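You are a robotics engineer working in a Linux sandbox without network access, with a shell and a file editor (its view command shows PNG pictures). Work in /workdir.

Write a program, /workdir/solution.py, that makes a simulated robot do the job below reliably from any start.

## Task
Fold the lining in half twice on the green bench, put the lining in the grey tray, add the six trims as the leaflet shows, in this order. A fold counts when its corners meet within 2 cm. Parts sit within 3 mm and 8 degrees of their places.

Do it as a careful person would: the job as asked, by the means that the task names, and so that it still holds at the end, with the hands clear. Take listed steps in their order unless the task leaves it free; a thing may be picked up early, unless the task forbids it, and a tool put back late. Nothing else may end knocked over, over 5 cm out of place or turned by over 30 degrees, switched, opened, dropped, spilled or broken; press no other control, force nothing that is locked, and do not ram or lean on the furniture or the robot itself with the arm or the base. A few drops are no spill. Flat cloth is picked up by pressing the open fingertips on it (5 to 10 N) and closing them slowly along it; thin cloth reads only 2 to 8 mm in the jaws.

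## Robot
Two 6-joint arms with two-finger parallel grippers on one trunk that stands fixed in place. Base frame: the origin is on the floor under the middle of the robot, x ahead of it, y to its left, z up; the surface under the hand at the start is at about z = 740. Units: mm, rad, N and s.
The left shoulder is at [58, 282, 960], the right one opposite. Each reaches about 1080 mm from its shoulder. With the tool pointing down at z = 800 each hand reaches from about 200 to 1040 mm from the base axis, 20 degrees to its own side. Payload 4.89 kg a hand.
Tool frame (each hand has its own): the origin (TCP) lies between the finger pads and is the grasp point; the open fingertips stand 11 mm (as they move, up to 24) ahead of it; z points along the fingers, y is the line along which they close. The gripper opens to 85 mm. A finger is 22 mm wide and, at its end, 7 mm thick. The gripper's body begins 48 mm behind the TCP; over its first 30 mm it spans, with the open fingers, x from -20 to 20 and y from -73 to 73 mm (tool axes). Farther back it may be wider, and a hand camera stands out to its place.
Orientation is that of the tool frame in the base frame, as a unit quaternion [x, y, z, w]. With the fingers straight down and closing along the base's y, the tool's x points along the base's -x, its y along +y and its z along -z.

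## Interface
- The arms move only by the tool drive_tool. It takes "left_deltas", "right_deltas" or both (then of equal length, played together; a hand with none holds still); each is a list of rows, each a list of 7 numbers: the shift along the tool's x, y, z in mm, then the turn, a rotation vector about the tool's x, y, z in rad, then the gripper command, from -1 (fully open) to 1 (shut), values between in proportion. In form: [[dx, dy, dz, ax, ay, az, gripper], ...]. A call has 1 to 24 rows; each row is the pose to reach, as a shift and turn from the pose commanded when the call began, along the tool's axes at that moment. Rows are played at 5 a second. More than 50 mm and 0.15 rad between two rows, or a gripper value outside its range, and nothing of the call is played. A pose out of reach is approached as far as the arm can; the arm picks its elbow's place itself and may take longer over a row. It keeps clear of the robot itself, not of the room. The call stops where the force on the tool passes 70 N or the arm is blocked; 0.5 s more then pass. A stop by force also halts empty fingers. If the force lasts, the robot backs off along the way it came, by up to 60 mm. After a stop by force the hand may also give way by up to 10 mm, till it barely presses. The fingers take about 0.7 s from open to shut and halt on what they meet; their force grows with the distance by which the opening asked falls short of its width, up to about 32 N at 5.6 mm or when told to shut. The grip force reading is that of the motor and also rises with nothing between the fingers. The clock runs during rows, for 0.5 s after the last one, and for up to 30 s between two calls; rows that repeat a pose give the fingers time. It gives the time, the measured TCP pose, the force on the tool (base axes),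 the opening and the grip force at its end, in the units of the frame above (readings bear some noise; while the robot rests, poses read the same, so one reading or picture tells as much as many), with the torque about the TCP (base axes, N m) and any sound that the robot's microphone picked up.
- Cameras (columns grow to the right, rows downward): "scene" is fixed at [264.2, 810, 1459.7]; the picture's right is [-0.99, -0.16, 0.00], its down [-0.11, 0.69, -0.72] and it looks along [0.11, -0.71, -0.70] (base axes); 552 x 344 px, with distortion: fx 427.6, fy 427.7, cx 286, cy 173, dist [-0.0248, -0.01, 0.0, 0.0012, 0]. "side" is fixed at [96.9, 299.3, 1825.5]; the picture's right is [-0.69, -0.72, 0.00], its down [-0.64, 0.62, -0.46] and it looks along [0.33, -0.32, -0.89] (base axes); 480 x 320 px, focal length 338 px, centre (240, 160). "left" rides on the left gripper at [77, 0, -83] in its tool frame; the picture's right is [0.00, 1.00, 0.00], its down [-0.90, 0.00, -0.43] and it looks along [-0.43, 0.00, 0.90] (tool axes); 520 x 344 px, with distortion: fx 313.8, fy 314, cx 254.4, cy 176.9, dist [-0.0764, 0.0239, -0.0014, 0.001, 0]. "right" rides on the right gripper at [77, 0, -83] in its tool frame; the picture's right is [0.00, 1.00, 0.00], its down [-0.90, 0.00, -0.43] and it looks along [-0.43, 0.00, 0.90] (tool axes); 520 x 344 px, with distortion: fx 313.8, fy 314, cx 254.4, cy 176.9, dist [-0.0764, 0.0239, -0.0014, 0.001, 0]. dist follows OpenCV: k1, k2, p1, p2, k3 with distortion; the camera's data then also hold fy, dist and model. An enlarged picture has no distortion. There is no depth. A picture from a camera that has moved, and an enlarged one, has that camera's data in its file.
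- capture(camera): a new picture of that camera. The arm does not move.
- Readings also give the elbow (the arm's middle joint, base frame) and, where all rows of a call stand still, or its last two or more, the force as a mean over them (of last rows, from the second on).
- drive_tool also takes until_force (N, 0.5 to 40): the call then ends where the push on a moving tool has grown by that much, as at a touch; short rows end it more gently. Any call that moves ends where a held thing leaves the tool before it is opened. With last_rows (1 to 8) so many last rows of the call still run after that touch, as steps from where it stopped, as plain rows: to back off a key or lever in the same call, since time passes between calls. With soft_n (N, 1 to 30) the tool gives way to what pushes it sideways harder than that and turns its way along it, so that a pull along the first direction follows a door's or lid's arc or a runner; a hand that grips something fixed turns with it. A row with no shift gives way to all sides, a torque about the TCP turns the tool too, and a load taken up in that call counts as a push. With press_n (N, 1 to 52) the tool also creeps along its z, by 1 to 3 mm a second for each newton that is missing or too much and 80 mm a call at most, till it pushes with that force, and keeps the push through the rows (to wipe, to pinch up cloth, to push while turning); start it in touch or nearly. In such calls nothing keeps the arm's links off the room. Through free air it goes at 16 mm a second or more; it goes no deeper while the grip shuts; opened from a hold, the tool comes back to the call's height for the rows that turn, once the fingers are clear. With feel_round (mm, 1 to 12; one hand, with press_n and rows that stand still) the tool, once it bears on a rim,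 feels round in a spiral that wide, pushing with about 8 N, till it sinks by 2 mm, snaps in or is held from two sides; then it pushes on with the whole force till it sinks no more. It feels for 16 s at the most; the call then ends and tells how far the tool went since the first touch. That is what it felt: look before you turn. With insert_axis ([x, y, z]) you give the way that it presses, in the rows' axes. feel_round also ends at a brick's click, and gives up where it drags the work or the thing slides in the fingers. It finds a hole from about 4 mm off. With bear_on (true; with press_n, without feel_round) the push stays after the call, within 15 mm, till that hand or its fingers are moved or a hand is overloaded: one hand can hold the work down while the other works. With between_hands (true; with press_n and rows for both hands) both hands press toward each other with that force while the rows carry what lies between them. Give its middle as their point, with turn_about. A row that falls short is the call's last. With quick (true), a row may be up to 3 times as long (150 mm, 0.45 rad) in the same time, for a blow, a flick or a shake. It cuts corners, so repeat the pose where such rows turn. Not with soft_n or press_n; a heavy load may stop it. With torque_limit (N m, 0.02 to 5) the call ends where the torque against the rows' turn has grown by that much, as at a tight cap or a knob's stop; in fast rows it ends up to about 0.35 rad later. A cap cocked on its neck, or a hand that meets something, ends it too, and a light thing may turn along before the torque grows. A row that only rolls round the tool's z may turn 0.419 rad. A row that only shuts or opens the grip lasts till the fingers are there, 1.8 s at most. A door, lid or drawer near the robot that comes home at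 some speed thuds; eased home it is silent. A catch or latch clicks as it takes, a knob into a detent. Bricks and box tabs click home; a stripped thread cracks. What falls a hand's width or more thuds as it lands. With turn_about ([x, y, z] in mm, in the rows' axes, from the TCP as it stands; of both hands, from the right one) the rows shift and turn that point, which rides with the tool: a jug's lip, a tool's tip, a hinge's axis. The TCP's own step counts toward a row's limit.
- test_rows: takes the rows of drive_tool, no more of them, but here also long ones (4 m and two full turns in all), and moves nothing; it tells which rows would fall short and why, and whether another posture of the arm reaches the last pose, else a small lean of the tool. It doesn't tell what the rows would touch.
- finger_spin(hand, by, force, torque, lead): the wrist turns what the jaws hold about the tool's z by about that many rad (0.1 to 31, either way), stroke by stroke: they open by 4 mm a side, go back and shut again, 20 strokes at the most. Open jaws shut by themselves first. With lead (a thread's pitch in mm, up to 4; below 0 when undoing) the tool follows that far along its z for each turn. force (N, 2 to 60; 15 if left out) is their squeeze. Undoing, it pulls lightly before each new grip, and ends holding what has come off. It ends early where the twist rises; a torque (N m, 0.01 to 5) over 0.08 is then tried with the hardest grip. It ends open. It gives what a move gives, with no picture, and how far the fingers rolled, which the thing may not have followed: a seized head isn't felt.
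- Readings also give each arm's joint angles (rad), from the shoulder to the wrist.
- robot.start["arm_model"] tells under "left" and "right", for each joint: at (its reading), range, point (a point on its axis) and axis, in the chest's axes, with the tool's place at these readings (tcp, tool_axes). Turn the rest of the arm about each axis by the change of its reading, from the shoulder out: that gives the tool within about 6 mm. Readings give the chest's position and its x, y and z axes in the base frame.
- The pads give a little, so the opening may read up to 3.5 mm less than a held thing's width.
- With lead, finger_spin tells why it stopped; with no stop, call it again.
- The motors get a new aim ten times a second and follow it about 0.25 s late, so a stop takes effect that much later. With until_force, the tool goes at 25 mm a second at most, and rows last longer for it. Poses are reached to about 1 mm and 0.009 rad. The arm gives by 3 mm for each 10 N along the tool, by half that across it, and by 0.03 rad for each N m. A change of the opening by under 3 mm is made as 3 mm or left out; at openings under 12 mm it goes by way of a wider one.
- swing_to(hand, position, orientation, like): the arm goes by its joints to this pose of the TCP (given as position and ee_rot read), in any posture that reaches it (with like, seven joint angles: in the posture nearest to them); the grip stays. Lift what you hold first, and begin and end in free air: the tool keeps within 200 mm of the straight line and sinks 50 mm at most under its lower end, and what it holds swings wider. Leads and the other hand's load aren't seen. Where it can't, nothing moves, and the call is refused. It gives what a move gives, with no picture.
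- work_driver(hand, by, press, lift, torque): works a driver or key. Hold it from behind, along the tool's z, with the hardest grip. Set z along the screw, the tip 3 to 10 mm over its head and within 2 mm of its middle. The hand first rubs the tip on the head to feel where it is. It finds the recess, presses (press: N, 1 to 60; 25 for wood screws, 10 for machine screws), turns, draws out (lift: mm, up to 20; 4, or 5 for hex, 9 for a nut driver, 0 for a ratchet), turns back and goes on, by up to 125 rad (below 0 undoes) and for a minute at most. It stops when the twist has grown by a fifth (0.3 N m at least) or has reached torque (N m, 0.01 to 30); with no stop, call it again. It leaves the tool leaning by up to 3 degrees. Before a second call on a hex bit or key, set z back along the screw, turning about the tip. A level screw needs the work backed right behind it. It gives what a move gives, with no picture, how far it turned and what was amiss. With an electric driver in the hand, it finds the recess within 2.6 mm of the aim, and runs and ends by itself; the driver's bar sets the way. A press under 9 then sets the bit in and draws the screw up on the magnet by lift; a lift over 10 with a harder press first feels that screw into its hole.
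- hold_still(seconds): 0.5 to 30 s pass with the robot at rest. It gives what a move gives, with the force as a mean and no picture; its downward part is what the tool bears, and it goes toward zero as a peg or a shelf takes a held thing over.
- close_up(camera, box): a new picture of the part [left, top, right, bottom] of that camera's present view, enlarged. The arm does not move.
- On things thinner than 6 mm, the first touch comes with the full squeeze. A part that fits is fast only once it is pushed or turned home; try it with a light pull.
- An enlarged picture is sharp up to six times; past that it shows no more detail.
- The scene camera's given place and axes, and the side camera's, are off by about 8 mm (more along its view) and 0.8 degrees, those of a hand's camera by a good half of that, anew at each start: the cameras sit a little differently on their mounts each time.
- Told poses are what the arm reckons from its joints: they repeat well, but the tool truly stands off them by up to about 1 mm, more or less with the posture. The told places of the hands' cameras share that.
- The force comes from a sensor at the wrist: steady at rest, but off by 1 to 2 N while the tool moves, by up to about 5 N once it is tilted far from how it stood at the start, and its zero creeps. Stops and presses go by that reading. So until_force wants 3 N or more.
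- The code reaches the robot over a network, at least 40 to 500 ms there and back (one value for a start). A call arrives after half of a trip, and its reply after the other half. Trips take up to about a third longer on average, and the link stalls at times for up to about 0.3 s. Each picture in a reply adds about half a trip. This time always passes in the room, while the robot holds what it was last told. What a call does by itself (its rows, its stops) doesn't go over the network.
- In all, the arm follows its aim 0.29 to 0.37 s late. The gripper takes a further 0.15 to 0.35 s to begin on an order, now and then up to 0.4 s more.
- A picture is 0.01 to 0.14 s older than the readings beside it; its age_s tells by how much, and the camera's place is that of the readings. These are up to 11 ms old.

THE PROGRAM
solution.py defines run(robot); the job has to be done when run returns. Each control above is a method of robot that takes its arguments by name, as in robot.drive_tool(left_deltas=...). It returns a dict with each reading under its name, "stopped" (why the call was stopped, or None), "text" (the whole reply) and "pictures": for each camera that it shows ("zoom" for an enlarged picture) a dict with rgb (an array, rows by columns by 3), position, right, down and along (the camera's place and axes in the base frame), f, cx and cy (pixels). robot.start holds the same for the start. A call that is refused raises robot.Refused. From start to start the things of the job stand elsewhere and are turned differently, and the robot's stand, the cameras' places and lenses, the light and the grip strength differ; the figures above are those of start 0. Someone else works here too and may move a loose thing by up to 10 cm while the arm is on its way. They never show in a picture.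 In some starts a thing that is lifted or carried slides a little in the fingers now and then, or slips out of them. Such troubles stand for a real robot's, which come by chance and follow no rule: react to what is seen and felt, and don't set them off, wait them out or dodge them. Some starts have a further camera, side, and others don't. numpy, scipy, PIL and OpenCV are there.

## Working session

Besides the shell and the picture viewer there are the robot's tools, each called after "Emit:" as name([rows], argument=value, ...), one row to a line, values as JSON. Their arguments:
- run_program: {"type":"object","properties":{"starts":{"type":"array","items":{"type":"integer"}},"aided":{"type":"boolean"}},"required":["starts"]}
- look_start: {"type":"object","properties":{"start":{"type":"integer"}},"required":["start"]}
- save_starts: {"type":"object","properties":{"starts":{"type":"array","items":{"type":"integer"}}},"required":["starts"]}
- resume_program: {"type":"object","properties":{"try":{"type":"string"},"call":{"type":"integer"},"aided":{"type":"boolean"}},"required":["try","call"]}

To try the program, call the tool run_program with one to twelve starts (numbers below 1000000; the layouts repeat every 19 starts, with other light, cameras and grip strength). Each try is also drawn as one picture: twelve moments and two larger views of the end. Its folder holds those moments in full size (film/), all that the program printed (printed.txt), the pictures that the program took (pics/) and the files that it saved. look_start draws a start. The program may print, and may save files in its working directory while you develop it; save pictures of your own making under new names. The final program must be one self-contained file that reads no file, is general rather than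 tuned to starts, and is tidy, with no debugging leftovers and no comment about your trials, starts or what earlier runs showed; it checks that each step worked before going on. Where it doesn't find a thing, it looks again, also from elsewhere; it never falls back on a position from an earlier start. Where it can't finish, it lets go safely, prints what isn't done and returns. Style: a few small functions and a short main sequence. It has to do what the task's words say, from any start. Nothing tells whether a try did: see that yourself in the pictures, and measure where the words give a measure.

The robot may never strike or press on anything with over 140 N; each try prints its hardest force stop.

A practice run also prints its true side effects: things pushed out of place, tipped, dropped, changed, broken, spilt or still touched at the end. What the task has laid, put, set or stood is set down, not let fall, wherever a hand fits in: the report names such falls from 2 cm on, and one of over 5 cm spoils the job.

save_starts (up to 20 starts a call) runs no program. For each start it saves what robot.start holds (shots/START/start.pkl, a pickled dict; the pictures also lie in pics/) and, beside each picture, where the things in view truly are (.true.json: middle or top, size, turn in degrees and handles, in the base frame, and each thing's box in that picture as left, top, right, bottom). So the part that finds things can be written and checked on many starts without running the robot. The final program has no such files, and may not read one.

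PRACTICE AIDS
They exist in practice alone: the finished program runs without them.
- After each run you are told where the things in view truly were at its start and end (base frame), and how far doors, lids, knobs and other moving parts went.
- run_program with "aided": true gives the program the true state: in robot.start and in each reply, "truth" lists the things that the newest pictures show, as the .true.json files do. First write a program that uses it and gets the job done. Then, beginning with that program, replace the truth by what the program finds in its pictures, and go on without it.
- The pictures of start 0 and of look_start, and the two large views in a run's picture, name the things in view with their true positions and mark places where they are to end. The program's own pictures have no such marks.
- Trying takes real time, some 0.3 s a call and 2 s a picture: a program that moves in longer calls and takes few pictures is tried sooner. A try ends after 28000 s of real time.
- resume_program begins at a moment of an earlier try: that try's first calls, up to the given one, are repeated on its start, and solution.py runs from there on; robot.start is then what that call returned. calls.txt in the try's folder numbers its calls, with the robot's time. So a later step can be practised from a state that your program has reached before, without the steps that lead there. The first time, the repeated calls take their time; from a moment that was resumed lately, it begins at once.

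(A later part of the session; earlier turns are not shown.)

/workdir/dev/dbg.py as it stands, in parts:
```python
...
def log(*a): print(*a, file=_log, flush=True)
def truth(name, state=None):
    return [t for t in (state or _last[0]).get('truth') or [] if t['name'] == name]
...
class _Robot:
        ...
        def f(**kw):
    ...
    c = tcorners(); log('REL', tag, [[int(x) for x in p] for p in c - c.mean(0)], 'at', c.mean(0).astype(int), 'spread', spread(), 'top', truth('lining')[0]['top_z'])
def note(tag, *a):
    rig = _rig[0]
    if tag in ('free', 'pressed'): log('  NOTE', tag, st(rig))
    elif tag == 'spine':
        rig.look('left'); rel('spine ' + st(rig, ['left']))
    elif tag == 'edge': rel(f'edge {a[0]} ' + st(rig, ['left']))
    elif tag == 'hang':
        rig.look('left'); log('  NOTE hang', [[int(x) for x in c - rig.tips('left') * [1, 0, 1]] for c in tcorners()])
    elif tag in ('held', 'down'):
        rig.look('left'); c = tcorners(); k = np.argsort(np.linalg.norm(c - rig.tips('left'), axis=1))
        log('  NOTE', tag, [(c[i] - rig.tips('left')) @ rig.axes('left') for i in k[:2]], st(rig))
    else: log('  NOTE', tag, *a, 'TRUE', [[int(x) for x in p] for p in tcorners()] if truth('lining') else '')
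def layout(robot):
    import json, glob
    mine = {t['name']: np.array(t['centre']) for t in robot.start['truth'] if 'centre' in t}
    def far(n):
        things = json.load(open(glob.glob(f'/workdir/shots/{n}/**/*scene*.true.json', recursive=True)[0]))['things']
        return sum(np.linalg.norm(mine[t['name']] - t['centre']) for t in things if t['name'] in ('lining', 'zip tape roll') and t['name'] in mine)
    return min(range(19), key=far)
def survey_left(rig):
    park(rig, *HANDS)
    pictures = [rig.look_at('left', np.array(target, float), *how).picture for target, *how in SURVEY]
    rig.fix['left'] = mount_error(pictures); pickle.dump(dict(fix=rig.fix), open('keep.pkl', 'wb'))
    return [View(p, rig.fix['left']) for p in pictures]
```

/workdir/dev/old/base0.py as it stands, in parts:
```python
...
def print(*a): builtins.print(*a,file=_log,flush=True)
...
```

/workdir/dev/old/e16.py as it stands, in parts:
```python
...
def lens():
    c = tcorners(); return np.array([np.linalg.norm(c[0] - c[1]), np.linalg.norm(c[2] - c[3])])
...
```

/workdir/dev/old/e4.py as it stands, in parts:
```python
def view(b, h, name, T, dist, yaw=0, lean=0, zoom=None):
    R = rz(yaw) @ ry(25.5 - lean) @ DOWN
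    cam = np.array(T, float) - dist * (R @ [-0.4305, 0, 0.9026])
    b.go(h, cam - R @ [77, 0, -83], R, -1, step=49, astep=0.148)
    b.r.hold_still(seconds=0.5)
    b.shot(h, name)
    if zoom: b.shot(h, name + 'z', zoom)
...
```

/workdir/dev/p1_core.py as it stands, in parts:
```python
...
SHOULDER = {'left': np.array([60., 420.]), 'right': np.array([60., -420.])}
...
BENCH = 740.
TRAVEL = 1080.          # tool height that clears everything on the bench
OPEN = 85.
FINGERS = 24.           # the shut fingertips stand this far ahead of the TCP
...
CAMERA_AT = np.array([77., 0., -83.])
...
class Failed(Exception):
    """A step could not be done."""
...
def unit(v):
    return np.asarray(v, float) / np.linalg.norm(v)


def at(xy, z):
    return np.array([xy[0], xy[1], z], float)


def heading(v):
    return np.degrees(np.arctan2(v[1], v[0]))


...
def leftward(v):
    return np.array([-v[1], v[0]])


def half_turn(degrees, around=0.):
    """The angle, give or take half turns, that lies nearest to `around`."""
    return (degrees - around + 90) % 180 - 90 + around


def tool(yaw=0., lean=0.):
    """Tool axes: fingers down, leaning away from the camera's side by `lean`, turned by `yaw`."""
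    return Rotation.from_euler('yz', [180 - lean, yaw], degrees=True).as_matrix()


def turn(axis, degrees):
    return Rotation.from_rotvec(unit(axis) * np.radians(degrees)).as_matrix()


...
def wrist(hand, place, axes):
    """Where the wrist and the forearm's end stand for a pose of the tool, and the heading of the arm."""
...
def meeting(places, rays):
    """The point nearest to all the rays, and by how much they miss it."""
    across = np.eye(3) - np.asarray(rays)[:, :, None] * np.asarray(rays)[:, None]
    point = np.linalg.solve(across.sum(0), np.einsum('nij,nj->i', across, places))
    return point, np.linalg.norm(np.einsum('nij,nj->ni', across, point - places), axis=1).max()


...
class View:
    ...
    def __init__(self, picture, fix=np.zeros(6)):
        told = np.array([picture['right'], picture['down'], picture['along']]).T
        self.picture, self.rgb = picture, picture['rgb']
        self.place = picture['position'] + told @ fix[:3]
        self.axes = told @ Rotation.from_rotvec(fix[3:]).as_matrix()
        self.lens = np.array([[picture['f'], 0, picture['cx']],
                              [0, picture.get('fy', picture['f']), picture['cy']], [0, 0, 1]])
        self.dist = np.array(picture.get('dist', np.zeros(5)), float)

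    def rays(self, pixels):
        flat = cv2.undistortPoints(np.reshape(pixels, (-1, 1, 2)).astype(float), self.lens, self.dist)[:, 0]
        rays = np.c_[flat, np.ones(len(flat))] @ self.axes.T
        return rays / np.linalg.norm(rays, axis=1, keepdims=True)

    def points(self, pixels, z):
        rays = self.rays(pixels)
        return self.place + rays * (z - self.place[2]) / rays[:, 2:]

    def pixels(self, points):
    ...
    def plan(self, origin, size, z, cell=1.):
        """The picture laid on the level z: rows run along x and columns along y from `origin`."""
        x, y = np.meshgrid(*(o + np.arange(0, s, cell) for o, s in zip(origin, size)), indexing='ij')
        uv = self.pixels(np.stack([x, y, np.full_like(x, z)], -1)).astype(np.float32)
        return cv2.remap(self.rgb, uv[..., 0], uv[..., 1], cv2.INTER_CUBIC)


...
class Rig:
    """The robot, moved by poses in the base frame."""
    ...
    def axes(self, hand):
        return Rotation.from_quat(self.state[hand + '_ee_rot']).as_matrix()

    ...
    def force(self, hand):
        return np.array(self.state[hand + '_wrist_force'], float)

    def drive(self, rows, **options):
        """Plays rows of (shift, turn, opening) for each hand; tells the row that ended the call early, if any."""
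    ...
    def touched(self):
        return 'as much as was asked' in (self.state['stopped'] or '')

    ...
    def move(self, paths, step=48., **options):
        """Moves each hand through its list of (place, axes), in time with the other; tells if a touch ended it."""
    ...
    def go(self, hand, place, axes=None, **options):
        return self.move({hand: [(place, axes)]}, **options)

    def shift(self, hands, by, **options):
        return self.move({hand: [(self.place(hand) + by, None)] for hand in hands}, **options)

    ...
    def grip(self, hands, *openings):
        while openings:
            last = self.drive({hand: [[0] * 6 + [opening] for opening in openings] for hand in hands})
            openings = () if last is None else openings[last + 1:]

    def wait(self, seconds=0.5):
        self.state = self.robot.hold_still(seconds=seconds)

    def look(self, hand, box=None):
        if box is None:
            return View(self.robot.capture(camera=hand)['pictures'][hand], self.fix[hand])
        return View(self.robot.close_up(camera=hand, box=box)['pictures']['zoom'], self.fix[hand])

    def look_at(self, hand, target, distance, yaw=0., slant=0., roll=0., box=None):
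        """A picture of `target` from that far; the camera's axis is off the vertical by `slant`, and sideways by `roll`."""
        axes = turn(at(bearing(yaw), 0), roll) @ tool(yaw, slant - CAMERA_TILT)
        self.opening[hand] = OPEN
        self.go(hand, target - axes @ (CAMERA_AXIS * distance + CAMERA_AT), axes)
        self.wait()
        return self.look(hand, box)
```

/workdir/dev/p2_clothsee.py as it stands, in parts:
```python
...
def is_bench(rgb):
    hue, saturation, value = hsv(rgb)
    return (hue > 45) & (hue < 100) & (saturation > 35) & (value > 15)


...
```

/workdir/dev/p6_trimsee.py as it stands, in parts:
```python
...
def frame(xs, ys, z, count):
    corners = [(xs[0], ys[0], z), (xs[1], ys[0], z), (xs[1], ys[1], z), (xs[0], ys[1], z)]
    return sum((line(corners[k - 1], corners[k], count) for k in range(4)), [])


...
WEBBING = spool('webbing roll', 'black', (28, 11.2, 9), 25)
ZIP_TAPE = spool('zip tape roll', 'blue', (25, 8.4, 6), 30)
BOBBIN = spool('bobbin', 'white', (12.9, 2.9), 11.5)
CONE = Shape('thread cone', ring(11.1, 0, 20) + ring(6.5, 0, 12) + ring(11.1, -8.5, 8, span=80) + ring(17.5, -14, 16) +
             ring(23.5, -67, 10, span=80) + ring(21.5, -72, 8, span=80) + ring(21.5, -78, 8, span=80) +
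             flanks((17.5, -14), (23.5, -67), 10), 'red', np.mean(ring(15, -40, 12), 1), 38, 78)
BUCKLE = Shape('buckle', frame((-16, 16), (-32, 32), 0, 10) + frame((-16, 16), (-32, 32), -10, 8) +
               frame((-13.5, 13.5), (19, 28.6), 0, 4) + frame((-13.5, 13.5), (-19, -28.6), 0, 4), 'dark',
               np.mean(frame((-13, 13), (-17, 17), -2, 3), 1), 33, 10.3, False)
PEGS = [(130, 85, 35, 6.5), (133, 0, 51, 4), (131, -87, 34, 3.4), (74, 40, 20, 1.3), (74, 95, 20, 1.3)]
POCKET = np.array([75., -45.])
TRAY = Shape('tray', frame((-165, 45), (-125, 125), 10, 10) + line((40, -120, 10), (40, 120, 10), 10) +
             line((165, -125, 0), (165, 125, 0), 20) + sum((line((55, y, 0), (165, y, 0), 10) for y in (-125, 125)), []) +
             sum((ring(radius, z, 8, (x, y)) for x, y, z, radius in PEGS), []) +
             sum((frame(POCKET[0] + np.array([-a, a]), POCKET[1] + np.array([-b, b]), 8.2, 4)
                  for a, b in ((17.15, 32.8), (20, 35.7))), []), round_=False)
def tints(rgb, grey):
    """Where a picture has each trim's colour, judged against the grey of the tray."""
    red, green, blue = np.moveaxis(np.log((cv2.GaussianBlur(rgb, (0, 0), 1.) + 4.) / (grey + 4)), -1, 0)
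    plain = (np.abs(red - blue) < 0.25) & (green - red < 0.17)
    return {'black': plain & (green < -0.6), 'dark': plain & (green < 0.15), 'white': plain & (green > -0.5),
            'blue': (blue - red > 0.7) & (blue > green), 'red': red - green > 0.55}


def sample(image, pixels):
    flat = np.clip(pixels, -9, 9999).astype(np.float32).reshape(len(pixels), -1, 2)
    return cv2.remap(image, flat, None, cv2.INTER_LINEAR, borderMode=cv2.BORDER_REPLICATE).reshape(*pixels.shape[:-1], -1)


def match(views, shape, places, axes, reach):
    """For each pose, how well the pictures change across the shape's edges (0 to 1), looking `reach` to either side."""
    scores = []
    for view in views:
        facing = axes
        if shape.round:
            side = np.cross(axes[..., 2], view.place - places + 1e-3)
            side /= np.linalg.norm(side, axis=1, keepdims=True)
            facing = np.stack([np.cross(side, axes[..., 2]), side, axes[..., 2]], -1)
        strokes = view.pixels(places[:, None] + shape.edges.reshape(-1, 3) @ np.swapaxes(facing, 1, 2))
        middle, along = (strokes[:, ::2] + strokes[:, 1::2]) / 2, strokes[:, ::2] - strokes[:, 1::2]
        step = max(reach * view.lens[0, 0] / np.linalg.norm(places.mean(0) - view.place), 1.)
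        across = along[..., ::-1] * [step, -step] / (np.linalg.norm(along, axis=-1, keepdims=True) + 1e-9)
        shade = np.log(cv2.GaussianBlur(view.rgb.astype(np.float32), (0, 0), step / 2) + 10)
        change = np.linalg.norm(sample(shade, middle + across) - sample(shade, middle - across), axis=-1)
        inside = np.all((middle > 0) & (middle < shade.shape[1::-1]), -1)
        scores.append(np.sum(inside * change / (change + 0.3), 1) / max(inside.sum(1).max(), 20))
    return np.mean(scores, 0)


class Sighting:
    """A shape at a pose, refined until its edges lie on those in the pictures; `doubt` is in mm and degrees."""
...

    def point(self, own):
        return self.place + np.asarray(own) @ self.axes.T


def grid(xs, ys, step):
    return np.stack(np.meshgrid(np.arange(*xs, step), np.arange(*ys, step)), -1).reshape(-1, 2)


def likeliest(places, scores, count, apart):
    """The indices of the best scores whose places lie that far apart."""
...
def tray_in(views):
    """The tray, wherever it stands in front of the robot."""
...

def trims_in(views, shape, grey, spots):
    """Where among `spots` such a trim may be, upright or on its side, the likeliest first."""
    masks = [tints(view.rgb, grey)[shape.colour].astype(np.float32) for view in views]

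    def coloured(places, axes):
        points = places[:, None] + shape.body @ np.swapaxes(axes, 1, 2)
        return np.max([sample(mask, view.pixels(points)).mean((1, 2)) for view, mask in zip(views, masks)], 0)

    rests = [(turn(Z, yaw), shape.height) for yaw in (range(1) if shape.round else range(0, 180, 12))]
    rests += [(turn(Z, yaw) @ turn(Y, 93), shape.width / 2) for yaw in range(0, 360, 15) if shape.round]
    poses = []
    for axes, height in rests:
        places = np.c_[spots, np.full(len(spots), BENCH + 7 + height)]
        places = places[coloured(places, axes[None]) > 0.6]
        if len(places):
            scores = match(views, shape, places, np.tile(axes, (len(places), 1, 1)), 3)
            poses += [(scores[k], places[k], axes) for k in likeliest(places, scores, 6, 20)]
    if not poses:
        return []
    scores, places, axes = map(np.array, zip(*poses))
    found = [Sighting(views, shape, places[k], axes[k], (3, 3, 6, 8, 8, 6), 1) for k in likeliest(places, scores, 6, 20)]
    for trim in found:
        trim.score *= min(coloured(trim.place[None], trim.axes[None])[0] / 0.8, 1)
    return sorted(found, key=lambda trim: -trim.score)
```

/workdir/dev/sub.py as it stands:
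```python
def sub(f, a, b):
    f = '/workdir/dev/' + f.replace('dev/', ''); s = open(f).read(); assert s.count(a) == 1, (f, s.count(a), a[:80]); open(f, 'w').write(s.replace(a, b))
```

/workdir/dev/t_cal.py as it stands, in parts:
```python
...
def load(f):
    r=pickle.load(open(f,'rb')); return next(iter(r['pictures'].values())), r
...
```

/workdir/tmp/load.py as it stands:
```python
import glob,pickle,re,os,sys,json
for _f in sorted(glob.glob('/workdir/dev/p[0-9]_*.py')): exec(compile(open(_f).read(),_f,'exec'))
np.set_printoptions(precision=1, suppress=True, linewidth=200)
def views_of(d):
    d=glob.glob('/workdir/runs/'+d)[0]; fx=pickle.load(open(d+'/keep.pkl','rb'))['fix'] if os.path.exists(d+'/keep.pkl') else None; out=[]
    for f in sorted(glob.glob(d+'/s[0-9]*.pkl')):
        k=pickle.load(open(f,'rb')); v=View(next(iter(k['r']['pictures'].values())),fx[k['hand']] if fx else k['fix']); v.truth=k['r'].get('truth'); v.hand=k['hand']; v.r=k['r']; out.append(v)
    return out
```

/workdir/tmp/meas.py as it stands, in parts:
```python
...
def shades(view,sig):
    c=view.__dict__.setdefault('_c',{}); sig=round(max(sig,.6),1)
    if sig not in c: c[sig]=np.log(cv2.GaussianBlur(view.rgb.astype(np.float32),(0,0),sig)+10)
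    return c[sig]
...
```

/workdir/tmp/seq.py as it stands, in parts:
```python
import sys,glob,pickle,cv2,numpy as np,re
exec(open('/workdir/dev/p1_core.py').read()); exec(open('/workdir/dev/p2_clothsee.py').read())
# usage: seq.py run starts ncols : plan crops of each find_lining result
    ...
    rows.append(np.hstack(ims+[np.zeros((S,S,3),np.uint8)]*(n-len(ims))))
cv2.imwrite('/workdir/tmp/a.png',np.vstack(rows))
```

```bash
cd /workdir; cat > tmp/ed.py <<'E'
from sub import sub
sub('p6_trimsee.py', '''        step = max(reach * view.lens[0, 0] / np.linalg.norm(places.mean(0) - view.place), 1.)
        across = along[..., ::-1] * [step, -step] / (np.linalg.norm(along, axis=-1, keepdims=True) + 1e-9)
        shade = np.log(cv2.GaussianBlur(view.rgb.astype(np.float32), (0, 0), step / 2) + 10)
        change = np.linalg.norm(sample(shade, middle + across) - sample(shade, middle - across), axis=-1)
        inside = np.all((middle > 0) & (middle < shade.shape[1::-1]), -1)
        scores.append(np.sum(inside * change / (change + 0.3), 1) / max(inside.sum(1).max(), 20))
''', '''        step = max(round(2 * reach * view.lens[0, 0] / np.linalg.norm(places.mean(0) - view.place)) / 2, 1.)
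        along *= step / (np.linalg.norm(along, axis=-1, keepdims=True) + 1e-9)
        shade = view.shade(step / 2)
        cross, run = (np.linalg.norm(sample(shade, middle + way) - sample(shade, middle - way), axis=-1)
                      for way in (along[..., ::-1] * [1, -1], along))
        inside = np.all((middle > 0) & (middle < shade.shape[1::-1]), -1)
        scores.append(np.sum(inside * np.maximum(cross - run, 0) / (cross + 0.3), 1) / max(inside.sum(1).max(), 20))
''')
sub('p1_core.py', '''        self.dist = np.array(picture.get('dist', np.zeros(5)), float)
''', '''        self.dist = np.array(picture.get('dist', np.zeros(5)), float)
        self.shades = {}

    def shade(self, blur):
        if blur not in self.shades:
            self.shades[blur] = np.log(cv2.GaussianBlur(self.rgb.astype(np.float32), (0, 0), blur) + 10)
        return self.shades[blur]
''')
sub('p6_trimsee.py', '''def trims_in(views, shape, grey, spots):
    """Where among `spots` such a trim may be, upright or on its side, the likeliest first."""''', '''def trims_in(views, shape, grey, spots, toppled):
    """Where among `spots` such a trim may be, the likeliest first; with `toppled`, also on its side."""''')
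sub('p6_trimsee.py', "for yaw in range(0, 360, 15) if shape.round]", "for yaw in range(0, 360, 15) if shape.round and toppled]")
sub('p6_trimsee.py', "for k in likeliest(places, scores, 6, 20)]\n    for trim", "for k in likeliest(places, scores, 4, 20)]\n    for trim")
E
PYTHONPATH=dev python3 tmp/ed.py
cat > tmp/t.py <<'E'
exec(open('/workdir/tmp/load.py').read())
import time
SH={'small webbing roll':WEBBING,'small thread cone':CONE,'zip tape roll':ZIP_TAPE,'wound bobbin':BOBBIN,'strap buckle':BUCKLE}
for s in map(int,sys.argv[1].split(',')):
    v=views_of(f'058_start{s}'); c=np.array([t for t in v[-18].truth if t['name']=='grey tray' and 'centre' in t][0]['centre'][:2]+[757])
    t0=time.time(); tray=tray_in([v[0]]); t1=Sighting(v[-17:-14],TRAY,tray.place,tray.axes,(2,2,1,.2,.2,.5))
    grey=np.median(sample(v[-18].rgb,v[-18].pixels(t1.point([[[x,y,0] for x in (105,150) for y in range(-60,70,10)]])))[0],0)
    print(s,'tray',tray.place-c,round(tray.score,2),t1.place-c,round(t1.score,2),f'{time.time()-t0:.1f}s')
    T=[t for w in v[-14:] for t in w.truth if t['name'] in SH]
    spots=grid((220,720),(c[1]+35,700),4); pairs=list(zip(v[-12::2],v[-11::2])); aims=np.array([meeting([a.place,b.place],[a.axes[:,2],b.axes[:,2]])[0] for a,b in pairs])
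    for n,sh in SH.items():
        t0=time.time(); f=trims_in(v[-14:-12],sh,grey,spots,sh is CONE); o=''
        for i,k in enumerate(f[:2+(sh is BOBBIN)]):
            t=min((t for t in T if t['name']==n),key=lambda t:np.linalg.norm(t['centre']-k.middle)); d=np.linalg.norm(k.middle-t['centre'])
            if d<25 and i<1+(sh is BOBBIN):
                q=Sighting(pairs[np.argmin(np.linalg.norm(aims-k.middle,axis=1))],sh,k.place,k.axes,(3,3,4,7,7,4),.3)
                o+=f" [{k.score:.2f} d{d:.0f} > {q.score:.2f} d{np.linalg.norm(q.middle-t['centre']):.1f} t{q.tilt:.0f}/{t['tilt']}]"
            else: o+=f" [{k.score:.2f} {'same' if d<25 else 'NO'}]"
        print('   ',sh.name[:3],o,f'{time.time()-t0:.1f}s', end='' if n in ('small webbing roll','small thread cone','wound bobbin') else '\n')
E
(python3 tmp/t.py 400,401,402,403,404,405 > tmp/o1 &  python3 tmp/t.py 406,407,410,412,414,417 > tmp/o2; wait); cat tmp/o1 tmp/o2
```

```text
400 tray [-0.6 -1.5  0. ] 0.49 [ 0.2 -1.9 -1.8] 0.45 4.0s
    web  [0.67 d3 > 0.61 d2.3 t0/0] [0.22 NO] 1.3s    thr  [0.50 d4 > 0.17 d11.0 t107/95] [0.41 same] 2.9s    zip  [0.69 d4 > 0.63 d2.4 t0/0] 0.5s
    bob  [0.66 d4 > 0.58 d2.6 t0/0] [0.66 d4 > 0.56 d2.4 t3/0] [0.24 NO] 1.5s    buc  [0.48 d2 > 0.40 d3.8 t9/9] [0.33 NO] 7.2s
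401 tray [ 1.4 -0.1  0. ] 0.5 [1.8 1.9 0.3] 0.53 3.4s
    web  [0.54 d3 > 0.64 d2.7 t17/17] [0.14 NO] 1.2s    thr  [0.48 d2 > 0.44 d2.8 t0/0] [0.30 NO] 1.8s    zip  [0.67 d2 > 0.68 d2.8 t0/0] 0.5s
    bob  [0.64 d2 > 0.64 d3.0 t3/0] [0.62 d2 > 0.64 d2.8 t1/0] [0.53 NO] 1.1s    buc  [0.50 d5 > 0.48 d2.9 t11/8] [0.31 NO] 5.4s
402 tray [0.2 0.9 0. ] 0.47 [0.8 0.5 0.1] 0.57 3.3s
    web  [0.61 d1 > 0.68 d1.1 t16/16] [0.17 same] 1.1s    thr  [0.44 d1 > 0.46 d1.5 t1/0] [0.14 same] 1.8s    zip  [0.68 d1 > 0.72 d1.8 t0/0] 0.5s
    bob  [0.68 d1 > 0.68 d1.4 t1/0] [0.66 d1 > 0.70 d1.5 t2/0] [0.36 NO] 1.0s    buc  [0.49 d2 > 0.48 d1.9 t11/11] [0.49 same] 8.4s
403 tray [-0.8 -1.6  0. ] 0.55 [ 0.2 -1.1  0.1] 0.57 3.5s
    web  [0.66 d2 > 0.65 d1.7 t1/0] [0.12 NO] 1.0s    thr  [0.48 d2 > 0.45 d1.2 t1/0] [0.28 NO] 1.7s    zip  [0.72 d1 > 0.67 d1.5 t0/0] 0.4s
    bob  [0.71 d1 > 0.68 d1.0 t0/0] [0.66 d2 > 0.69 d1.6 t1/0] [0.37 NO] 1.0s    buc  [0.59 d2 > 0.53 d1.7 t10/8] [0.34 NO] 6.5s
404 tray [-0.7 -0.1  0. ] 0.52 [-0.2  0.4  0.3] 0.54 3.4s
    web  [0.67 d1 > 0.69 d1.0 t0/0] [0.13 NO] 1.0s    thr  [0.39 d2 > 0.34 d0.3 t94/95] [0.37 same] 1.7s    zip  [0.68 d1 > 0.70 d0.7 t0/0] 0.4s
    bob  [0.64 d1 > 0.68 d0.4 t1/0] [0.63 d2 > 0.67 d0.8 t0/0] [0.27 NO] 0.9s    buc  [0.48 d7 > 0.51 d1.3 t10/9] [0.31 NO] 5.2s
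405 tray [0.7 0.1 0. ] 0.58 [ 1.1  0.3 -0. ] 0.54 3.4s
    web  [0.69 d1 > 0.63 d1.4 t0/0] [0.17 NO] 1.1s    thr  [0.44 d3 > 0.32 d2.1 t94/95] [0.42 same] 1.9s    zip  [0.72 d1 > 0.68 d1.8 t0/0] 0.4s
    bob  [0.66 d1 > 0.60 d2.0 t1/0] [0.64 d1 > 0.61 d1.8 t2/0] [0.21 NO] 0.9s    buc  [0.30 NO] [0.30 NO] 7.5s
406 tray [-0.1  0.9  0. ] 0.54 [ 0.1  1.4 -0.3] 0.5 4.2s
    web  [0.57 d2 > 0.63 d2.0 t18/19] [0.17 NO] 1.2s    thr  [0.39 d2 > 0.42 d1.2 t1/0] [0.20 same] 1.9s    zip  [0.67 d2 > 0.69 d2.1 t0/0] 0.4s
    bob  [0.60 d2 > 0.62 d2.2 t0/0] [0.59 d2 > 0.56 d2.0 t1/0] [0.36 NO] 1.1s    buc  [0.42 NO] [0.27 NO] 7.5s
407 tray [-0.3 -0.   0. ] 0.41 [ 0.8 -0.1  1.2] 0.47 4.0s
    web  [0.28 d5 > 0.58 d1.6 t15/15] [0.14 NO] 1.0s    thr  [0.40 d1 > 0.42 d1.4 t1/0] [0.22 NO] 1.8s    zip  [0.61 d1 > 0.66 d1.3 t0/0] 0.4s
    bob  [0.57 d1 > 0.61 d1.5 t1/0] [0.56 NO] [0.50 same] 0.8s    buc  [0.50 d3 > 0.42 d1.6 t0/0] [0.28 NO] 6.1s
410 tray [ 0.  -1.3  0. ] 0.52 [ 0.1 -0.6 -0.2] 0.51 3.3s
    web  [0.55 d3 > 0.63 d1.1 t17/18] [0.14 NO] 1.0s    thr  [0.47 d2 > 0.44 d0.9 t0/0] [0.26 same] 1.6s    zip  [0.69 d3 > 0.69 d1.2 t0/0] 0.4s
    bob  [0.62 d2 > 0.63 d0.5 t1/0] [0.59 d2 > 0.63 d1.2 t1/0] [0.41 NO] 0.9s    buc  [0.30 NO] [0.29 NO] 5.5s
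412 tray [-0.1  0.4  0. ] 0.52 [ 0.1  0.  -0.4] 0.57 3.7s
    web  [0.69 d0 > 0.73 d0.5 t0/0] [0.13 NO] 1.0s    thr  [0.57 d1 > 0.46 d0.7 t16/16] [0.28 NO] 1.9s    zip  [0.68 d2 > 0.72 d0.5 t0/0] 0.4s
    bob  [0.62 d3 > 0.68 d1.2 t0/0] [0.61 d2 > 0.65 d0.7 t1/0] [0.32 NO] 1.1s    buc  [0.53 d4 > 0.55 d1.3 t1/0] [0.34 NO] 5.7s
414 tray [0.1 1.9 0. ] 0.5 [0.5 1.2 0.2] 0.55 3.7s
    web  [0.64 d2 > 0.66 d1.2 t0/0] [0.14 NO] 1.0s    thr  [0.54 d1 > 0.47 d1.0 t16/16] [0.29 NO] 1.8s    zip  [0.69 d2 > 0.72 d1.2 t0/0] 0.5s
    bob  [0.69 d2 > 0.70 d1.2 t1/0] [0.68 d2 > 0.69 d1.0 t1/0] [0.34 NO] 0.9s    buc  [0.51 d5 > 0.47 d1.6 t10/9] [0.33 NO] 6.1s
417 tray [-0.1  1.   0. ] 0.48 [-0.1  0.9 -0. ] 0.55 3.6s
    web  [0.71 d2 > 0.71 d1.2 t0/0] [0.71 same] 1.1s    thr  [0.39 d1 > 0.40 d1.2 t0/0] [0.29 NO] 1.7s    zip  [0.69 d1 > 0.70 d1.4 t0/0] 0.5s
    bob  [0.66 d1 > 0.63 d1.1 t1/0] [0.60 d1 > 0.62 d1.2 t1/0] [0.36 NO] 1.1s    buc  [0.51 d2 > 0.56 d1.4 t12/13] [0.31 NO] 7.2s
```

```bash
cd /workdir; cat > tmp/t1.py <<'E'
exec(open('/workdir/tmp/load.py').read())
rows=[]
for s in (405,406,410,407):
    v=views_of(f'058_start{s}'); c=np.array([t for t in v[-18].truth if t['name']=='grey tray' and 'centre' in t][0]['centre'][:2]+[757])
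    grey=np.median(sample(v[-18].rgb,v[-18].pixels(c+np.array([[[x,y,0] for x in (105,150) for y in range(-60,70,10)]])))[0],0)
    m=tints(v[-13].rgb,grey)['dark']
    rows.append(np.hstack([v[-14].rgb[:,:,::-1],v[-13].rgb[:,:,::-1],np.repeat(m[...,None],3,2).astype(np.uint8)*255]))
cv2.imwrite('/workdir/tmp/a.png',cv2.resize(np.vstack(rows),None,fx=.8,fy=.8,interpolation=cv2.INTER_AREA))
E
python3 tmp/t1.py
```

```text
(no output)
```

View /workdir/tmp/a.png

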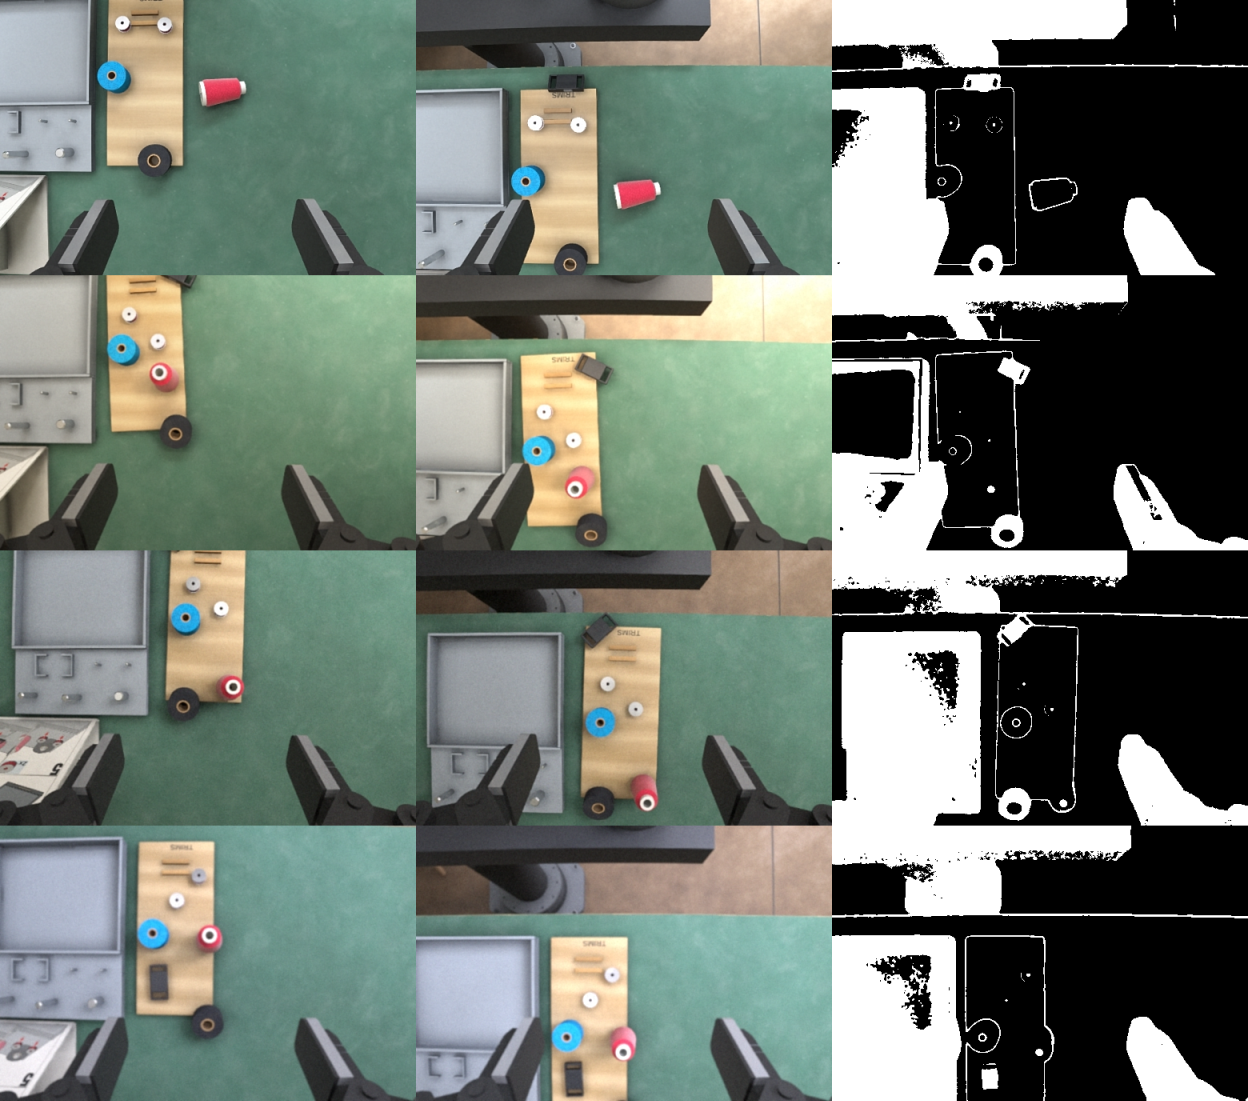

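```bash
cd /workdir; cat > tmp/ed.py <<'E'
from sub import sub
sub('p6_trimsee.py', '''    scores = []
    for view in views:
        facing = axes''', '''    total = count = 0
    for view in views:
        facing = axes''')
sub('p6_trimsee.py', '''        inside = np.all((middle > 0) & (middle < shade.shape[1::-1]), -1)
        scores.append(np.sum(inside * np.maximum(cross - run, 0) / (cross + 0.3), 1) / max(inside.sum(1).max(), 20))
    return np.mean(scores, 0)
''', '''        shown = view.shows(middle)
        total, count = total + np.sum(shown * np.maximum(cross - run, 0) / (cross + 0.3), 1), count + shown.sum(1)
    return total / np.maximum(count, 60)
''')
sub('p1_core.py', '''    def rays(self, pixels):''', '''    def shows(self, pixels):
        """Whether those pixels lie in the picture and beside the open fingers."""
        aside, down = np.moveaxis((pixels - self.lens[:2, 2]) / np.diag(self.lens)[:2], -1, 0)
        return np.all((pixels > 0) & (pixels < self.rgb.shape[1::-1]), -1) & ((down < 0.17) | (np.abs(aside) < 0.33))

    def rays(self, pixels):''')
sub('p6_trimsee.py', '''        points = places[:, None] + shape.body @ np.swapaxes(axes, 1, 2)
        return np.max([sample(mask, view.pixels(points)).mean((1, 2)) for view, mask in zip(views, masks)], 0)
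''', '''        pixels = [view.pixels(places[:, None] + shape.body @ np.swapaxes(axes, 1, 2)) for view in views]
        return np.max([np.mean(sample(mask, uv)[..., 0] * view.shows(uv), 1) for view, mask, uv in zip(views, masks, pixels)], 0)
''')
sub('p6_trimsee.py', "frame((-165, 45), (-125, 125), 10, 10)", "frame((-165, 45), (-125, 125), 10, 16)")
sub('p6_trimsee.py', '''    def point(self, own):
        return self.place + np.asarray(own) @ self.axes.T
''', '''    def point(self, own):
        return self.place + np.asarray(own) @ self.axes.T

    def cloud(self):
        return self.point(self.shape.edges.mean(1))
''')
E
PYTHONPATH=dev python3 tmp/ed.py
cat > dev/p7_trims.py <<'E'


# ---------------------------------------------------------------- adding the trims

# In the leaflet's order: the trim, its seat on the tray, the height of the peg or pocket there.
KIT = [(shape, np.array(seat[:2], float), seat[2])
       for shape, seat in zip((WEBBING, CONE, ZIP_TAPE, BOBBIN, BOBBIN, BUCKLE), PEGS + [(*POCKET, 8)])]
GRIP_DEPTH = {WEBBING: 20, CONE: 38, ZIP_TAPE: 19, BOBBIN: 10.5, BUCKLE: 8.5}
SURE = {WEBBING: 0.45, CONE: 0.25, ZIP_TAPE: 0.45, BOBBIN: 0.45, BUCKLE: 0.33}
LEAFLET = np.array([(172 + 0.57 * z, y, z - 17) for z in range(0, 200, 15) for y in range(-200, 40, 15)])


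def reach_of_fingers(opening):
    return FINGERS - 13 * (opening / OPEN) ** 3


def clearance(place, axes, opening, cloud):
    """How near the left gripper and its camera come to any of those points."""
    seen = (cloud - place) @ axes
    back = reach_of_fingers(opening) - seen[:, 2]
    thick = np.interp(back, [35, 45, 95, 105], [11, 20, 20, 45])
    wide = np.interp(back, [0, 30, 45, 75], [opening / 2 + 8, opening / 2 + 14, opening / 2 + 32, opening / 6 + 60])
    gaps = np.max([np.abs(seen[:, 0]) - thick, np.abs(seen[:, 1]) - wide, -back], 0)
    return min(gaps.min(), np.linalg.norm(seen - CAMERA_AT, axis=1).min() - 35)


def strain(place, axes, opening, cloud):
    """The cost of a pose for the left arm: out of its easy reach, near to things, or turned far."""
    centre, forearm, course = wrist('left', place, axes)
    out = centre[:2] - SHOULDER['left']
    twist = abs((heading(axes[:, 1]) - 90 - course + 180) % 360 - 180)
    misses = [285 - np.linalg.norm(out), np.linalg.norm(out) - 850, 240 - abs(leftward(unit(out)) @ centre[:2]),
              850 - forearm[2], 3 * (twist - 135), BENCH + 45 - (place + axes @ CAMERA_AT)[2]]
    return 10 * np.maximum(misses, 0).sum() + 6 * max(10 - clearance(place, axes, opening, cloud), 0) + twist / 15


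def two_looks(rig, target, box):
    return [rig.look_at('left', target, 270, roll=roll, box=box) for roll in (25, -25)]


def find_tray(rig):
    """The tray, and its grey as the left camera sees it."""
    rig.rise(['left'], TRAVEL - 150)
    for target in ([500, 120], [460, 0], [460, 240]):
        tray = tray_in([rig.look_at('left', at(target, BENCH), 500)])
        if tray.score > 0.3:
            views = two_looks(rig, tray.point([80, 0, 20]), None)
            tray = Sighting(views, TRAY, tray.place, tray.axes, (2, 2, 1, 0, 0, 0.5))
            tray.grey = np.median(sample(views[0].rgb, views[0].pixels(tray.point([[(57, y, 0) for y in range(0, 120, 5)]])))[0], 0)
            if tray.score > 0.3:
                return tray
    raise Failed('the tray was not found')


def look_closely(rig, shape, place, axes):
    views = two_looks(rig, place - axes[:, 2] * shape.height / 2, [135, 95, 375, 255])
    return max((Sighting(views, shape, place, axes, doubt, 0.3) for doubt in ((3, 3, 4, 7, 7, 4), (2, 2, 3, 4, 4, 3))),
               key=lambda trim: trim.score)


def find_trim(rig, shape, tray, placed):
    """A loose trim of that shape, points on all that stands near it, and spots on the bare bench."""
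    for aside, toppled in ((240, shape is CONE), (0, shape is CONE), (240, True), (0, True), (520, True), (-300, True)):
        rig.rise(['left'], TRAVEL - 150)
        views = [rig.look_at('left', tray.point([x, aside, 0]), 450) for x in (110, -70)]
        spots = tray.place[:2] + grid((-300, 300), (aside - 120, aside + 220), 4)
        spots = spots[(spots[:, 0] > 220) & np.all([np.linalg.norm(spots - other.place[:2], axis=1) > 20 for other in [tray] + placed], 0)]
        for guess in trims_in(views, shape, tray.grey, spots, toppled)[:3]:
            trim = look_closely(rig, shape, guess.place, guess.axes) if guess.score > 0.25 else guess
            note('guess', guess, trim)
            if trim.score > SURE[shape] and all(np.linalg.norm(trim.middle - other.middle) > 15 for other in placed):
                near = spots[np.linalg.norm(spots - trim.middle[:2], axis=1) < 130]
                others = [other for kind in SURE for other in trims_in(views, kind, tray.grey, near, kind is CONE)[:2]
                          if other.score > SURE[kind] + 0.05 and np.linalg.norm(other.middle - trim.middle) > 22]
                cloud = np.vstack([other.cloud() for other in [tray] + placed + others] + [tray.point(LEAFLET)])
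                return trim, cloud, bare_spots(views, trim.middle[:2])
    raise Failed(f'the {shape.name} was not found')


def bare_spots(views, near):
    """Spots with room on the bare bench within the left hand's easy reach, the nearest first."""
    origin, size = np.array([200., -500.]), np.array([600., 1300.])
    bare = np.any([ndimage.binary_opening(is_bench(view.plan(origin, size, BENCH, 4.))) for view in views], 0)
    spots = np.argwhere(ndimage.distance_transform_edt(ndimage.binary_closing(bare)) > 17)[::7] * 4 + origin
    spots = spots[np.abs(np.linalg.norm(spots - SHOULDER['left'], axis=1) - 560) < 200]
    return spots[np.argsort(np.linalg.norm(spots - near, axis=1))]


def grasps(trim):
    """The (cost, width, place, axes) of the ways to take a trim; with no cost it can go straight to its seat."""
    shape = trim.shape
    if trim.tilt > 45:
        tip = heading(trim.up)
        for lean in (55, 45, 20, 0, -20):
            for axes in (tool(tip, -lean), tool(tip + 180, lean)):
                yield 100 - lean, shape.width + 4, trim.middle + 3 * Z - 6 * axes[:, 2], axes
        return
    for yaw in range(0, 360, 10 if shape.round else 90):
        crosswise = not shape.round and yaw % 180 == 0
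        width = 64 if crosswise else shape.width
        for lean in (0, 10, -10, 20, -20, 30, -30):
            axes = trim.axes @ tool(yaw, lean)
            tips = trim.point([0, 0, 11 * np.sin(np.radians(abs(lean))) - GRIP_DEPTH[shape]])
            yield 40 * crosswise + 30 * bool(lean) + abs(lean), width, tips - axes[:, 2] * reach_of_fingers(width), axes


def pick_up(rig, trim, cloud, tried):
    """Takes the trim in the left hand; tells whether it can go straight to its seat."""
    def cost(extra, width, place, axes):
        again = sum(abs(axes[:, 1] @ closing) > 0.85 for closing in tried)
        return extra + 50 * again + 20 * abs(axes[2, 1]) + strain(place, axes, min(width + 14, OPEN), cloud)

    extra, width, place, axes = min(grasps(trim), key=lambda grasp: cost(*grasp))
    note('grasp', extra, cost(extra, width, place, axes), heading(axes[:, 1]) - 90, clearance(place, axes, width + 14, cloud))
    tried.append(axes[:, 1])
    over = place - axes[:, 2] * (GRIP_DEPTH[trim.shape] + 25)
    rig.opening['left'] = min(width + 14, OPEN)
    rig.move({'left': [(over + 70 * Z, axes), (over, axes)]})
    again = Sighting([rig.look('left')], trim.shape, trim.place, trim.axes, (1.5, 1.5, 1, 2, 2, 2))
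    note('again', again, again.place - trim.place)
    if again.score < 0.6 * SURE[trim.shape] or np.linalg.norm(again.place - trim.place) > 5:
        raise Failed(f'the {trim.shape.name} has been moved')
    rig.go('left', place, axes, until_force=5)
    short = np.linalg.norm(rig.place('left') - place)
    if short > GRIP_DEPTH[trim.shape] * 0.6:
        raise Failed(f'the fingers could not get round the {trim.shape.name}')
    if rig.touched():
        rig.shift(['left'], -1.5 * axes[:, 2])
    rig.grip(['left'], width + 6, width, width - 6, 0, 0)
    note('gripped', short, rig.gap('left'))
    if abs(rig.gap('left') + 1 - width) > 6:
        raise Failed(f'the {trim.shape.name} is not in the fingers')
    hold = (axes.T @ (trim.place - rig.place('left')), axes.T @ trim.axes)
    return hold, extra == 0 and short < 3


def in_hand(rig, shape, hold):
    """How the trim sits in the tool's frame now, and the picture that shows it."""
    rig.wait()
    view, place, axes = rig.look('left'), rig.place('left'), rig.axes('left')
    if rig.gap('left') < shape.width - 8:
        raise Failed(f'the {shape.name} has slipped out of the fingers')
    trim = max((Sighting([view], shape, place + axes @ hold[0], axes @ hold[1], doubt, 0.3)
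                for doubt in ((1, 1, 1, 2, 2, 1), (3, 3, 3, 7, 7, 3))), key=lambda seen: seen.score)
    note('inhand', trim, axes.T @ (trim.place - place), hold[0], np.degrees(axes.T @ trim.up)[:2])
    return (axes.T @ (trim.place - place), axes.T @ trim.axes), view


def carrying(hold, place, axes):
    """The tool's pose that brings the held trim to that pose."""
    turned = axes @ hold[1].T
    return place - turned @ hold[0], turned


def carry(rig, shape, hold, place, axes, cloud):
    """Takes the held trim to that pose of the tool, no higher than what stands on the way makes needful."""
    start = rig.place('left')
    way = start[:2] + np.linspace(0, 1, 40)[:, None] * (place - start)[:2]
    aside = np.linalg.norm(cloud[:, None, :2] - way, axis=2).min(1)
    below = max(shape.height - GRIP_DEPTH[shape], shape.width / 4) + FINGERS
    tops = cloud[:, 2] + np.interp(aside - shape.width / 2, [20, 30, 110, 120], [below + 10, -15, -45, -300])
    level = max(tops.max(), start[2] + 25, place[2])
    rig.move({'left': [(at(start, level), None), (at(place, level), axes), (place, axes)]}, step=25)


def let_go(rig, width):
    rig.grip(['left'], *[min(width + more, OPEN) for more in (0, 4, 9, 9, 9)])
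    rig.shift(['left'], -35 * rig.axes('left')[:, 2], step=12)
    rig.shift(['left'], 50 * Z)


def set_aside(rig, shape, hold, cloud, spots):
    """Sets the held trim on the bare bench, upright if the hand can turn it so, to be taken afresh."""
    gap, options = rig.gap('left'), []
    upright = hold[1][2, 2] < -0.65
    for spot in spots[:40]:
        for yaw in range(0, 360, 15) if upright else [90]:
            axes = turn(Z, yaw) @ (np.eye(3) if upright else turn(Y, 90) @ turn(Z, heading(hold[1][2, :2])).T)
            place, axes = carrying(hold, at(spot, BENCH + (shape.height if upright else shape.width / 2 + 4)), axes)
            cost = strain(place, axes, gap + 12, cloud) + np.linalg.norm(spot - spots[0]) / 10
            options.append((cost + 8 * Rotation.from_matrix(axes @ rig.axes('left').T).magnitude(), place, axes))
    if not options:
        raise Failed(f'there is no room to set the {shape.name} down')
    cost, place, axes = min(options, key=lambda option: option[0])
    note('aside', cost, place, axes[:, 2], heading(axes[:, 1]) - 90)
    carry(rig, shape, hold, place + 30 * Z, axes, cloud)
    if rig.go('left', place - 8 * Z, axes, until_force=4):
        rig.shift(['left'], 0.5 * Z)
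    let_go(rig, gap + 3)


def put_on_seat(rig, shape, seat, rise, tray, hold, cloud):
    """Lowers the held trim on to its peg or into its pocket; tells whether it went home."""
    def pose(height, yaw):
        return carrying(hold, tray.point([*seat, shape.height + height]), tray.axes @ turn(Z, yaw))

    yaw = min(range(0, 360, 10 if shape.round else 180), key=lambda a: strain(*pose(0, a), shape.width + 9, cloud))
    note('seat', heading(pose(0, yaw)[1][:, 1]) - 90, clearance(*pose(0, yaw), shape.width + 9, cloud))
    carry(rig, shape, hold, *pose(rise + 18, yaw), cloud)
    for _ in range(3):
        hold, view = in_hand(rig, shape, hold)
        seen = Sighting([view], TRAY, tray.place, tray.axes, (1.5, 1.5, 1, 0, 0, 0.3), 0.3)
        note('tray', seen.score, seen.point([*seat, 0]) - tray.point([*seat, 0]))
        tray = seen
        yaw = heading((tray.axes.T @ rig.axes('left') @ hold[1])[:, 0]) if shape.round else yaw
        rig.go('left', *pose(rise + 4, yaw), step=10)
        off = pose(rise + 4, yaw)[0] - rig.place('left')
        place, axes = pose(-1.5, yaw)
        rig.go('left', place, axes, until_force=7)
        note('down', off, rig.place('left') - place, rig.force('left'), rig.touched())
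        if rig.place('left')[2] > place[2] + 4:
            rig.drive({'left': [[0] * 7] * 4}, press_n=10, feel_round=4)
            note('felt', rig.place('left') - place, rig.state['text'])
        if rig.place('left')[2] < place[2] + 4:
            let_go(rig, shape.width + 2)
            return True
        rig.go('left', at(rig.place('left'), pose(rise + 18, yaw)[0][2]), step=10)
    return False


def seated(rig, shape, seat, tray):
    """The trim on that seat, if it sits there properly."""
    trim = look_closely(rig, shape, tray.point([*seat, shape.height]), tray.axes)
    off = trim.place - tray.point([*seat, shape.height])
    note('seated', trim, off, half_turn(heading(trim.axes[:, 0]) - heading(tray.axes[:, 0])))
    if trim.score > 0.8 * SURE[shape] and np.linalg.norm(off[:2]) < 3.5 and abs(off[2]) < 2.5 and trim.tilt < 6:
        return trim


def add_trim(rig, shape, seat, rise, tray, placed):
    tried = []
    for _ in range(10):
        try:
            trim, cloud, spots = find_trim(rig, shape, tray, placed)
            hold, ready = pick_up(rig, trim, cloud, tried)
            tried = []
            if not ready or not put_on_seat(rig, shape, seat, rise, tray, hold, cloud):
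                set_aside(rig, shape, hold, cloud, spots)
            elif trim := seated(rig, shape, seat, tray):
                return trim
        except Failed as e:
            note('failed', e)
            let_go(rig, max(rig.gap('left'), rig.opening['left'] - 9))
    raise Failed(f'the {shape.name} could not be put in its place')
E
python3 - <<'E'
s=open('/workdir/dev/dbg.py').read()
s=s.replace("def note(tag, *a):\n    rig = _rig[0]\n", """TN = {'webbing roll': 'small webbing roll', 'thread cone': 'small thread cone', 'zip tape roll': 'zip tape roll', 'bobbin': 'wound bobbin', 'buckle': 'strap buckle', 'tray': 'grey tray'}
def _sight(s):
    t = [t for t in truth(TN[s.shape.name]) if 'centre' in t]
    t = min(t, key=lambda t: np.linalg.norm(t['centre'] - s.middle)) if t else None
    return f"<{s.shape.name[:3]} {s.score:.2f} {s.middle} t{s.tilt:.0f}" + (f" err{s.middle - t['centre']} t{t['tilt']}>" if t else ' unseen>')
def note(tag, *a):
    rig = _rig[0]
    if tag in ('guess', 'grasp', 'again', 'gripped', 'inhand', 'aside', 'seat', 'tray', 'down2', 'felt', 'seated', 'failed'):
        return log(f"  [{_calls[0]} s{_n[0]} t{rig.state['clock']:.0f}] {tag}", *[_sight(x) if isinstance(x, Sighting) else round(x, 2) if isinstance(x, float) else ' | '.join(l for l in x.split('\\n') if not re.match(r'(left|right|chest|clock)', l))[:400] if isinstance(x, str) else x for x in a])
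""")
open('/workdir/dev/dbg.py','w').write(s)
E
sed -i "s/note('down', off/note('down2', off/" dev/p7_trims.py
cat > dev/e51.py <<'E'
def run(robot):
    rig = Rig(robot); survey_left(rig); log('VARIANT', layout(robot))
    try:
        tray = find_tray(rig); log('tray', _sight(tray), tray.grey); placed = []
        for shape, seat, rise in KIT:
            placed.append(add_trim(rig, shape, seat, rise, tray, placed)); log('RESULT', shape.name, rig.state['clock'])
    except Failed as e: log('RESULT FAILED', e)
    except Exception as e:
        import traceback; log('RESULT CRASH', traceback.format_exc()[-600:])
_find = find_trim
def find_trim(rig, *a):
    if rig.state['clock'] > 520: raise RuntimeError('time')
    return _find(rig, *a)
E
dev/mk e51; sed -i 's/for s in map/rows=0\nfor s in map/' tmp/t.py; (python3 tmp/t.py 405,406 > tmp/o1 &  python3 tmp/t.py 407,410 > tmp/o2; wait); cat tmp/o1 tmp/o2
```

```text
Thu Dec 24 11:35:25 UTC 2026
checked 1408 lines DUPLICATES {'find_trim'}
405 tray [0.7 0.  0. ] 0.6 [1.  0.2 0. ] 0.55 4.2s
    web  [0.69 d1 > 0.63 d1.4 t0/0] [0.21 NO] 0.9s    thr  [0.44 d3 > 0.32 d2.3 t96/95] [0.42 same] 2.9s    zip  [0.74 d1 > 0.68 d1.8 t0/0] 0.6s
    bob  [0.66 d1 > 0.60 d2.0 t1/0] [0.64 d1 > 0.61 d1.9 t1/0] [0.26 NO] 1.2s    buc  [0.52 d2 > 0.38 d3.0 t24/22] [0.37 NO] 4.3s
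406 tray [-0.1  0.9  0. ] 0.57 [ 0.1  1.5 -0.3] 0.52 4.4s
    web  [0.57 d2 > 0.63 d2.0 t18/19] 0.6s    thr  [0.38 d2 > 0.42 d1.2 t1/0] [0.19 same] 2.2s    zip  [0.67 d2 > 0.69 d2.1 t0/0] 0.5s
    bob  [0.60 d2 > 0.62 d2.2 t0/0] [0.59 d2 > 0.56 d2.0 t1/0] [0.36 NO] 1.1s    buc  [0.46 d15 > 0.45 d2.5 t1/0] [0.34 NO] 3.0s
407 tray [-0.4  0.1  0. ] 0.49 [ 0.8 -0.1  1.3] 0.48 4.9s
    web  [0.49 d3 > 0.58 d1.6 t15/15] [0.22 NO] 1.2s    thr  [0.40 d1 > 0.42 d1.4 t1/0] [0.16 NO] 2.6s    zip  [0.61 d1 > 0.66 d1.3 t0/0] 0.4s
    bob  [0.57 d1 > 0.61 d1.5 t1/0] [0.50 d1 > 0.60 d1.5 t0/0] [0.34 NO] 1.0s    buc  [0.50 d3 > 0.42 d1.6 t0/0] [0.30 NO] 5.1s
410 tray [-0.1 -1.1  0. ] 0.54 [ 0.  -0.6 -0.3] 0.54 4.2s
    web  [0.55 d3 > 0.63 d1.1 t17/18] 0.4s    thr  [0.47 d2 > 0.43 d0.9 t0/0] [0.25 NO] 2.0s    zip  [0.69 d3 > 0.69 d1.2 t0/0] 0.5s
    bob  [0.62 d2 > 0.63 d0.5 t1/0] [0.60 d2 > 0.63 d1.2 t1/0] [0.45 NO] 1.0s    buc  [0.45 d1 > 0.40 d1.2 t2/0] [0.33 NO] 3.3s
```

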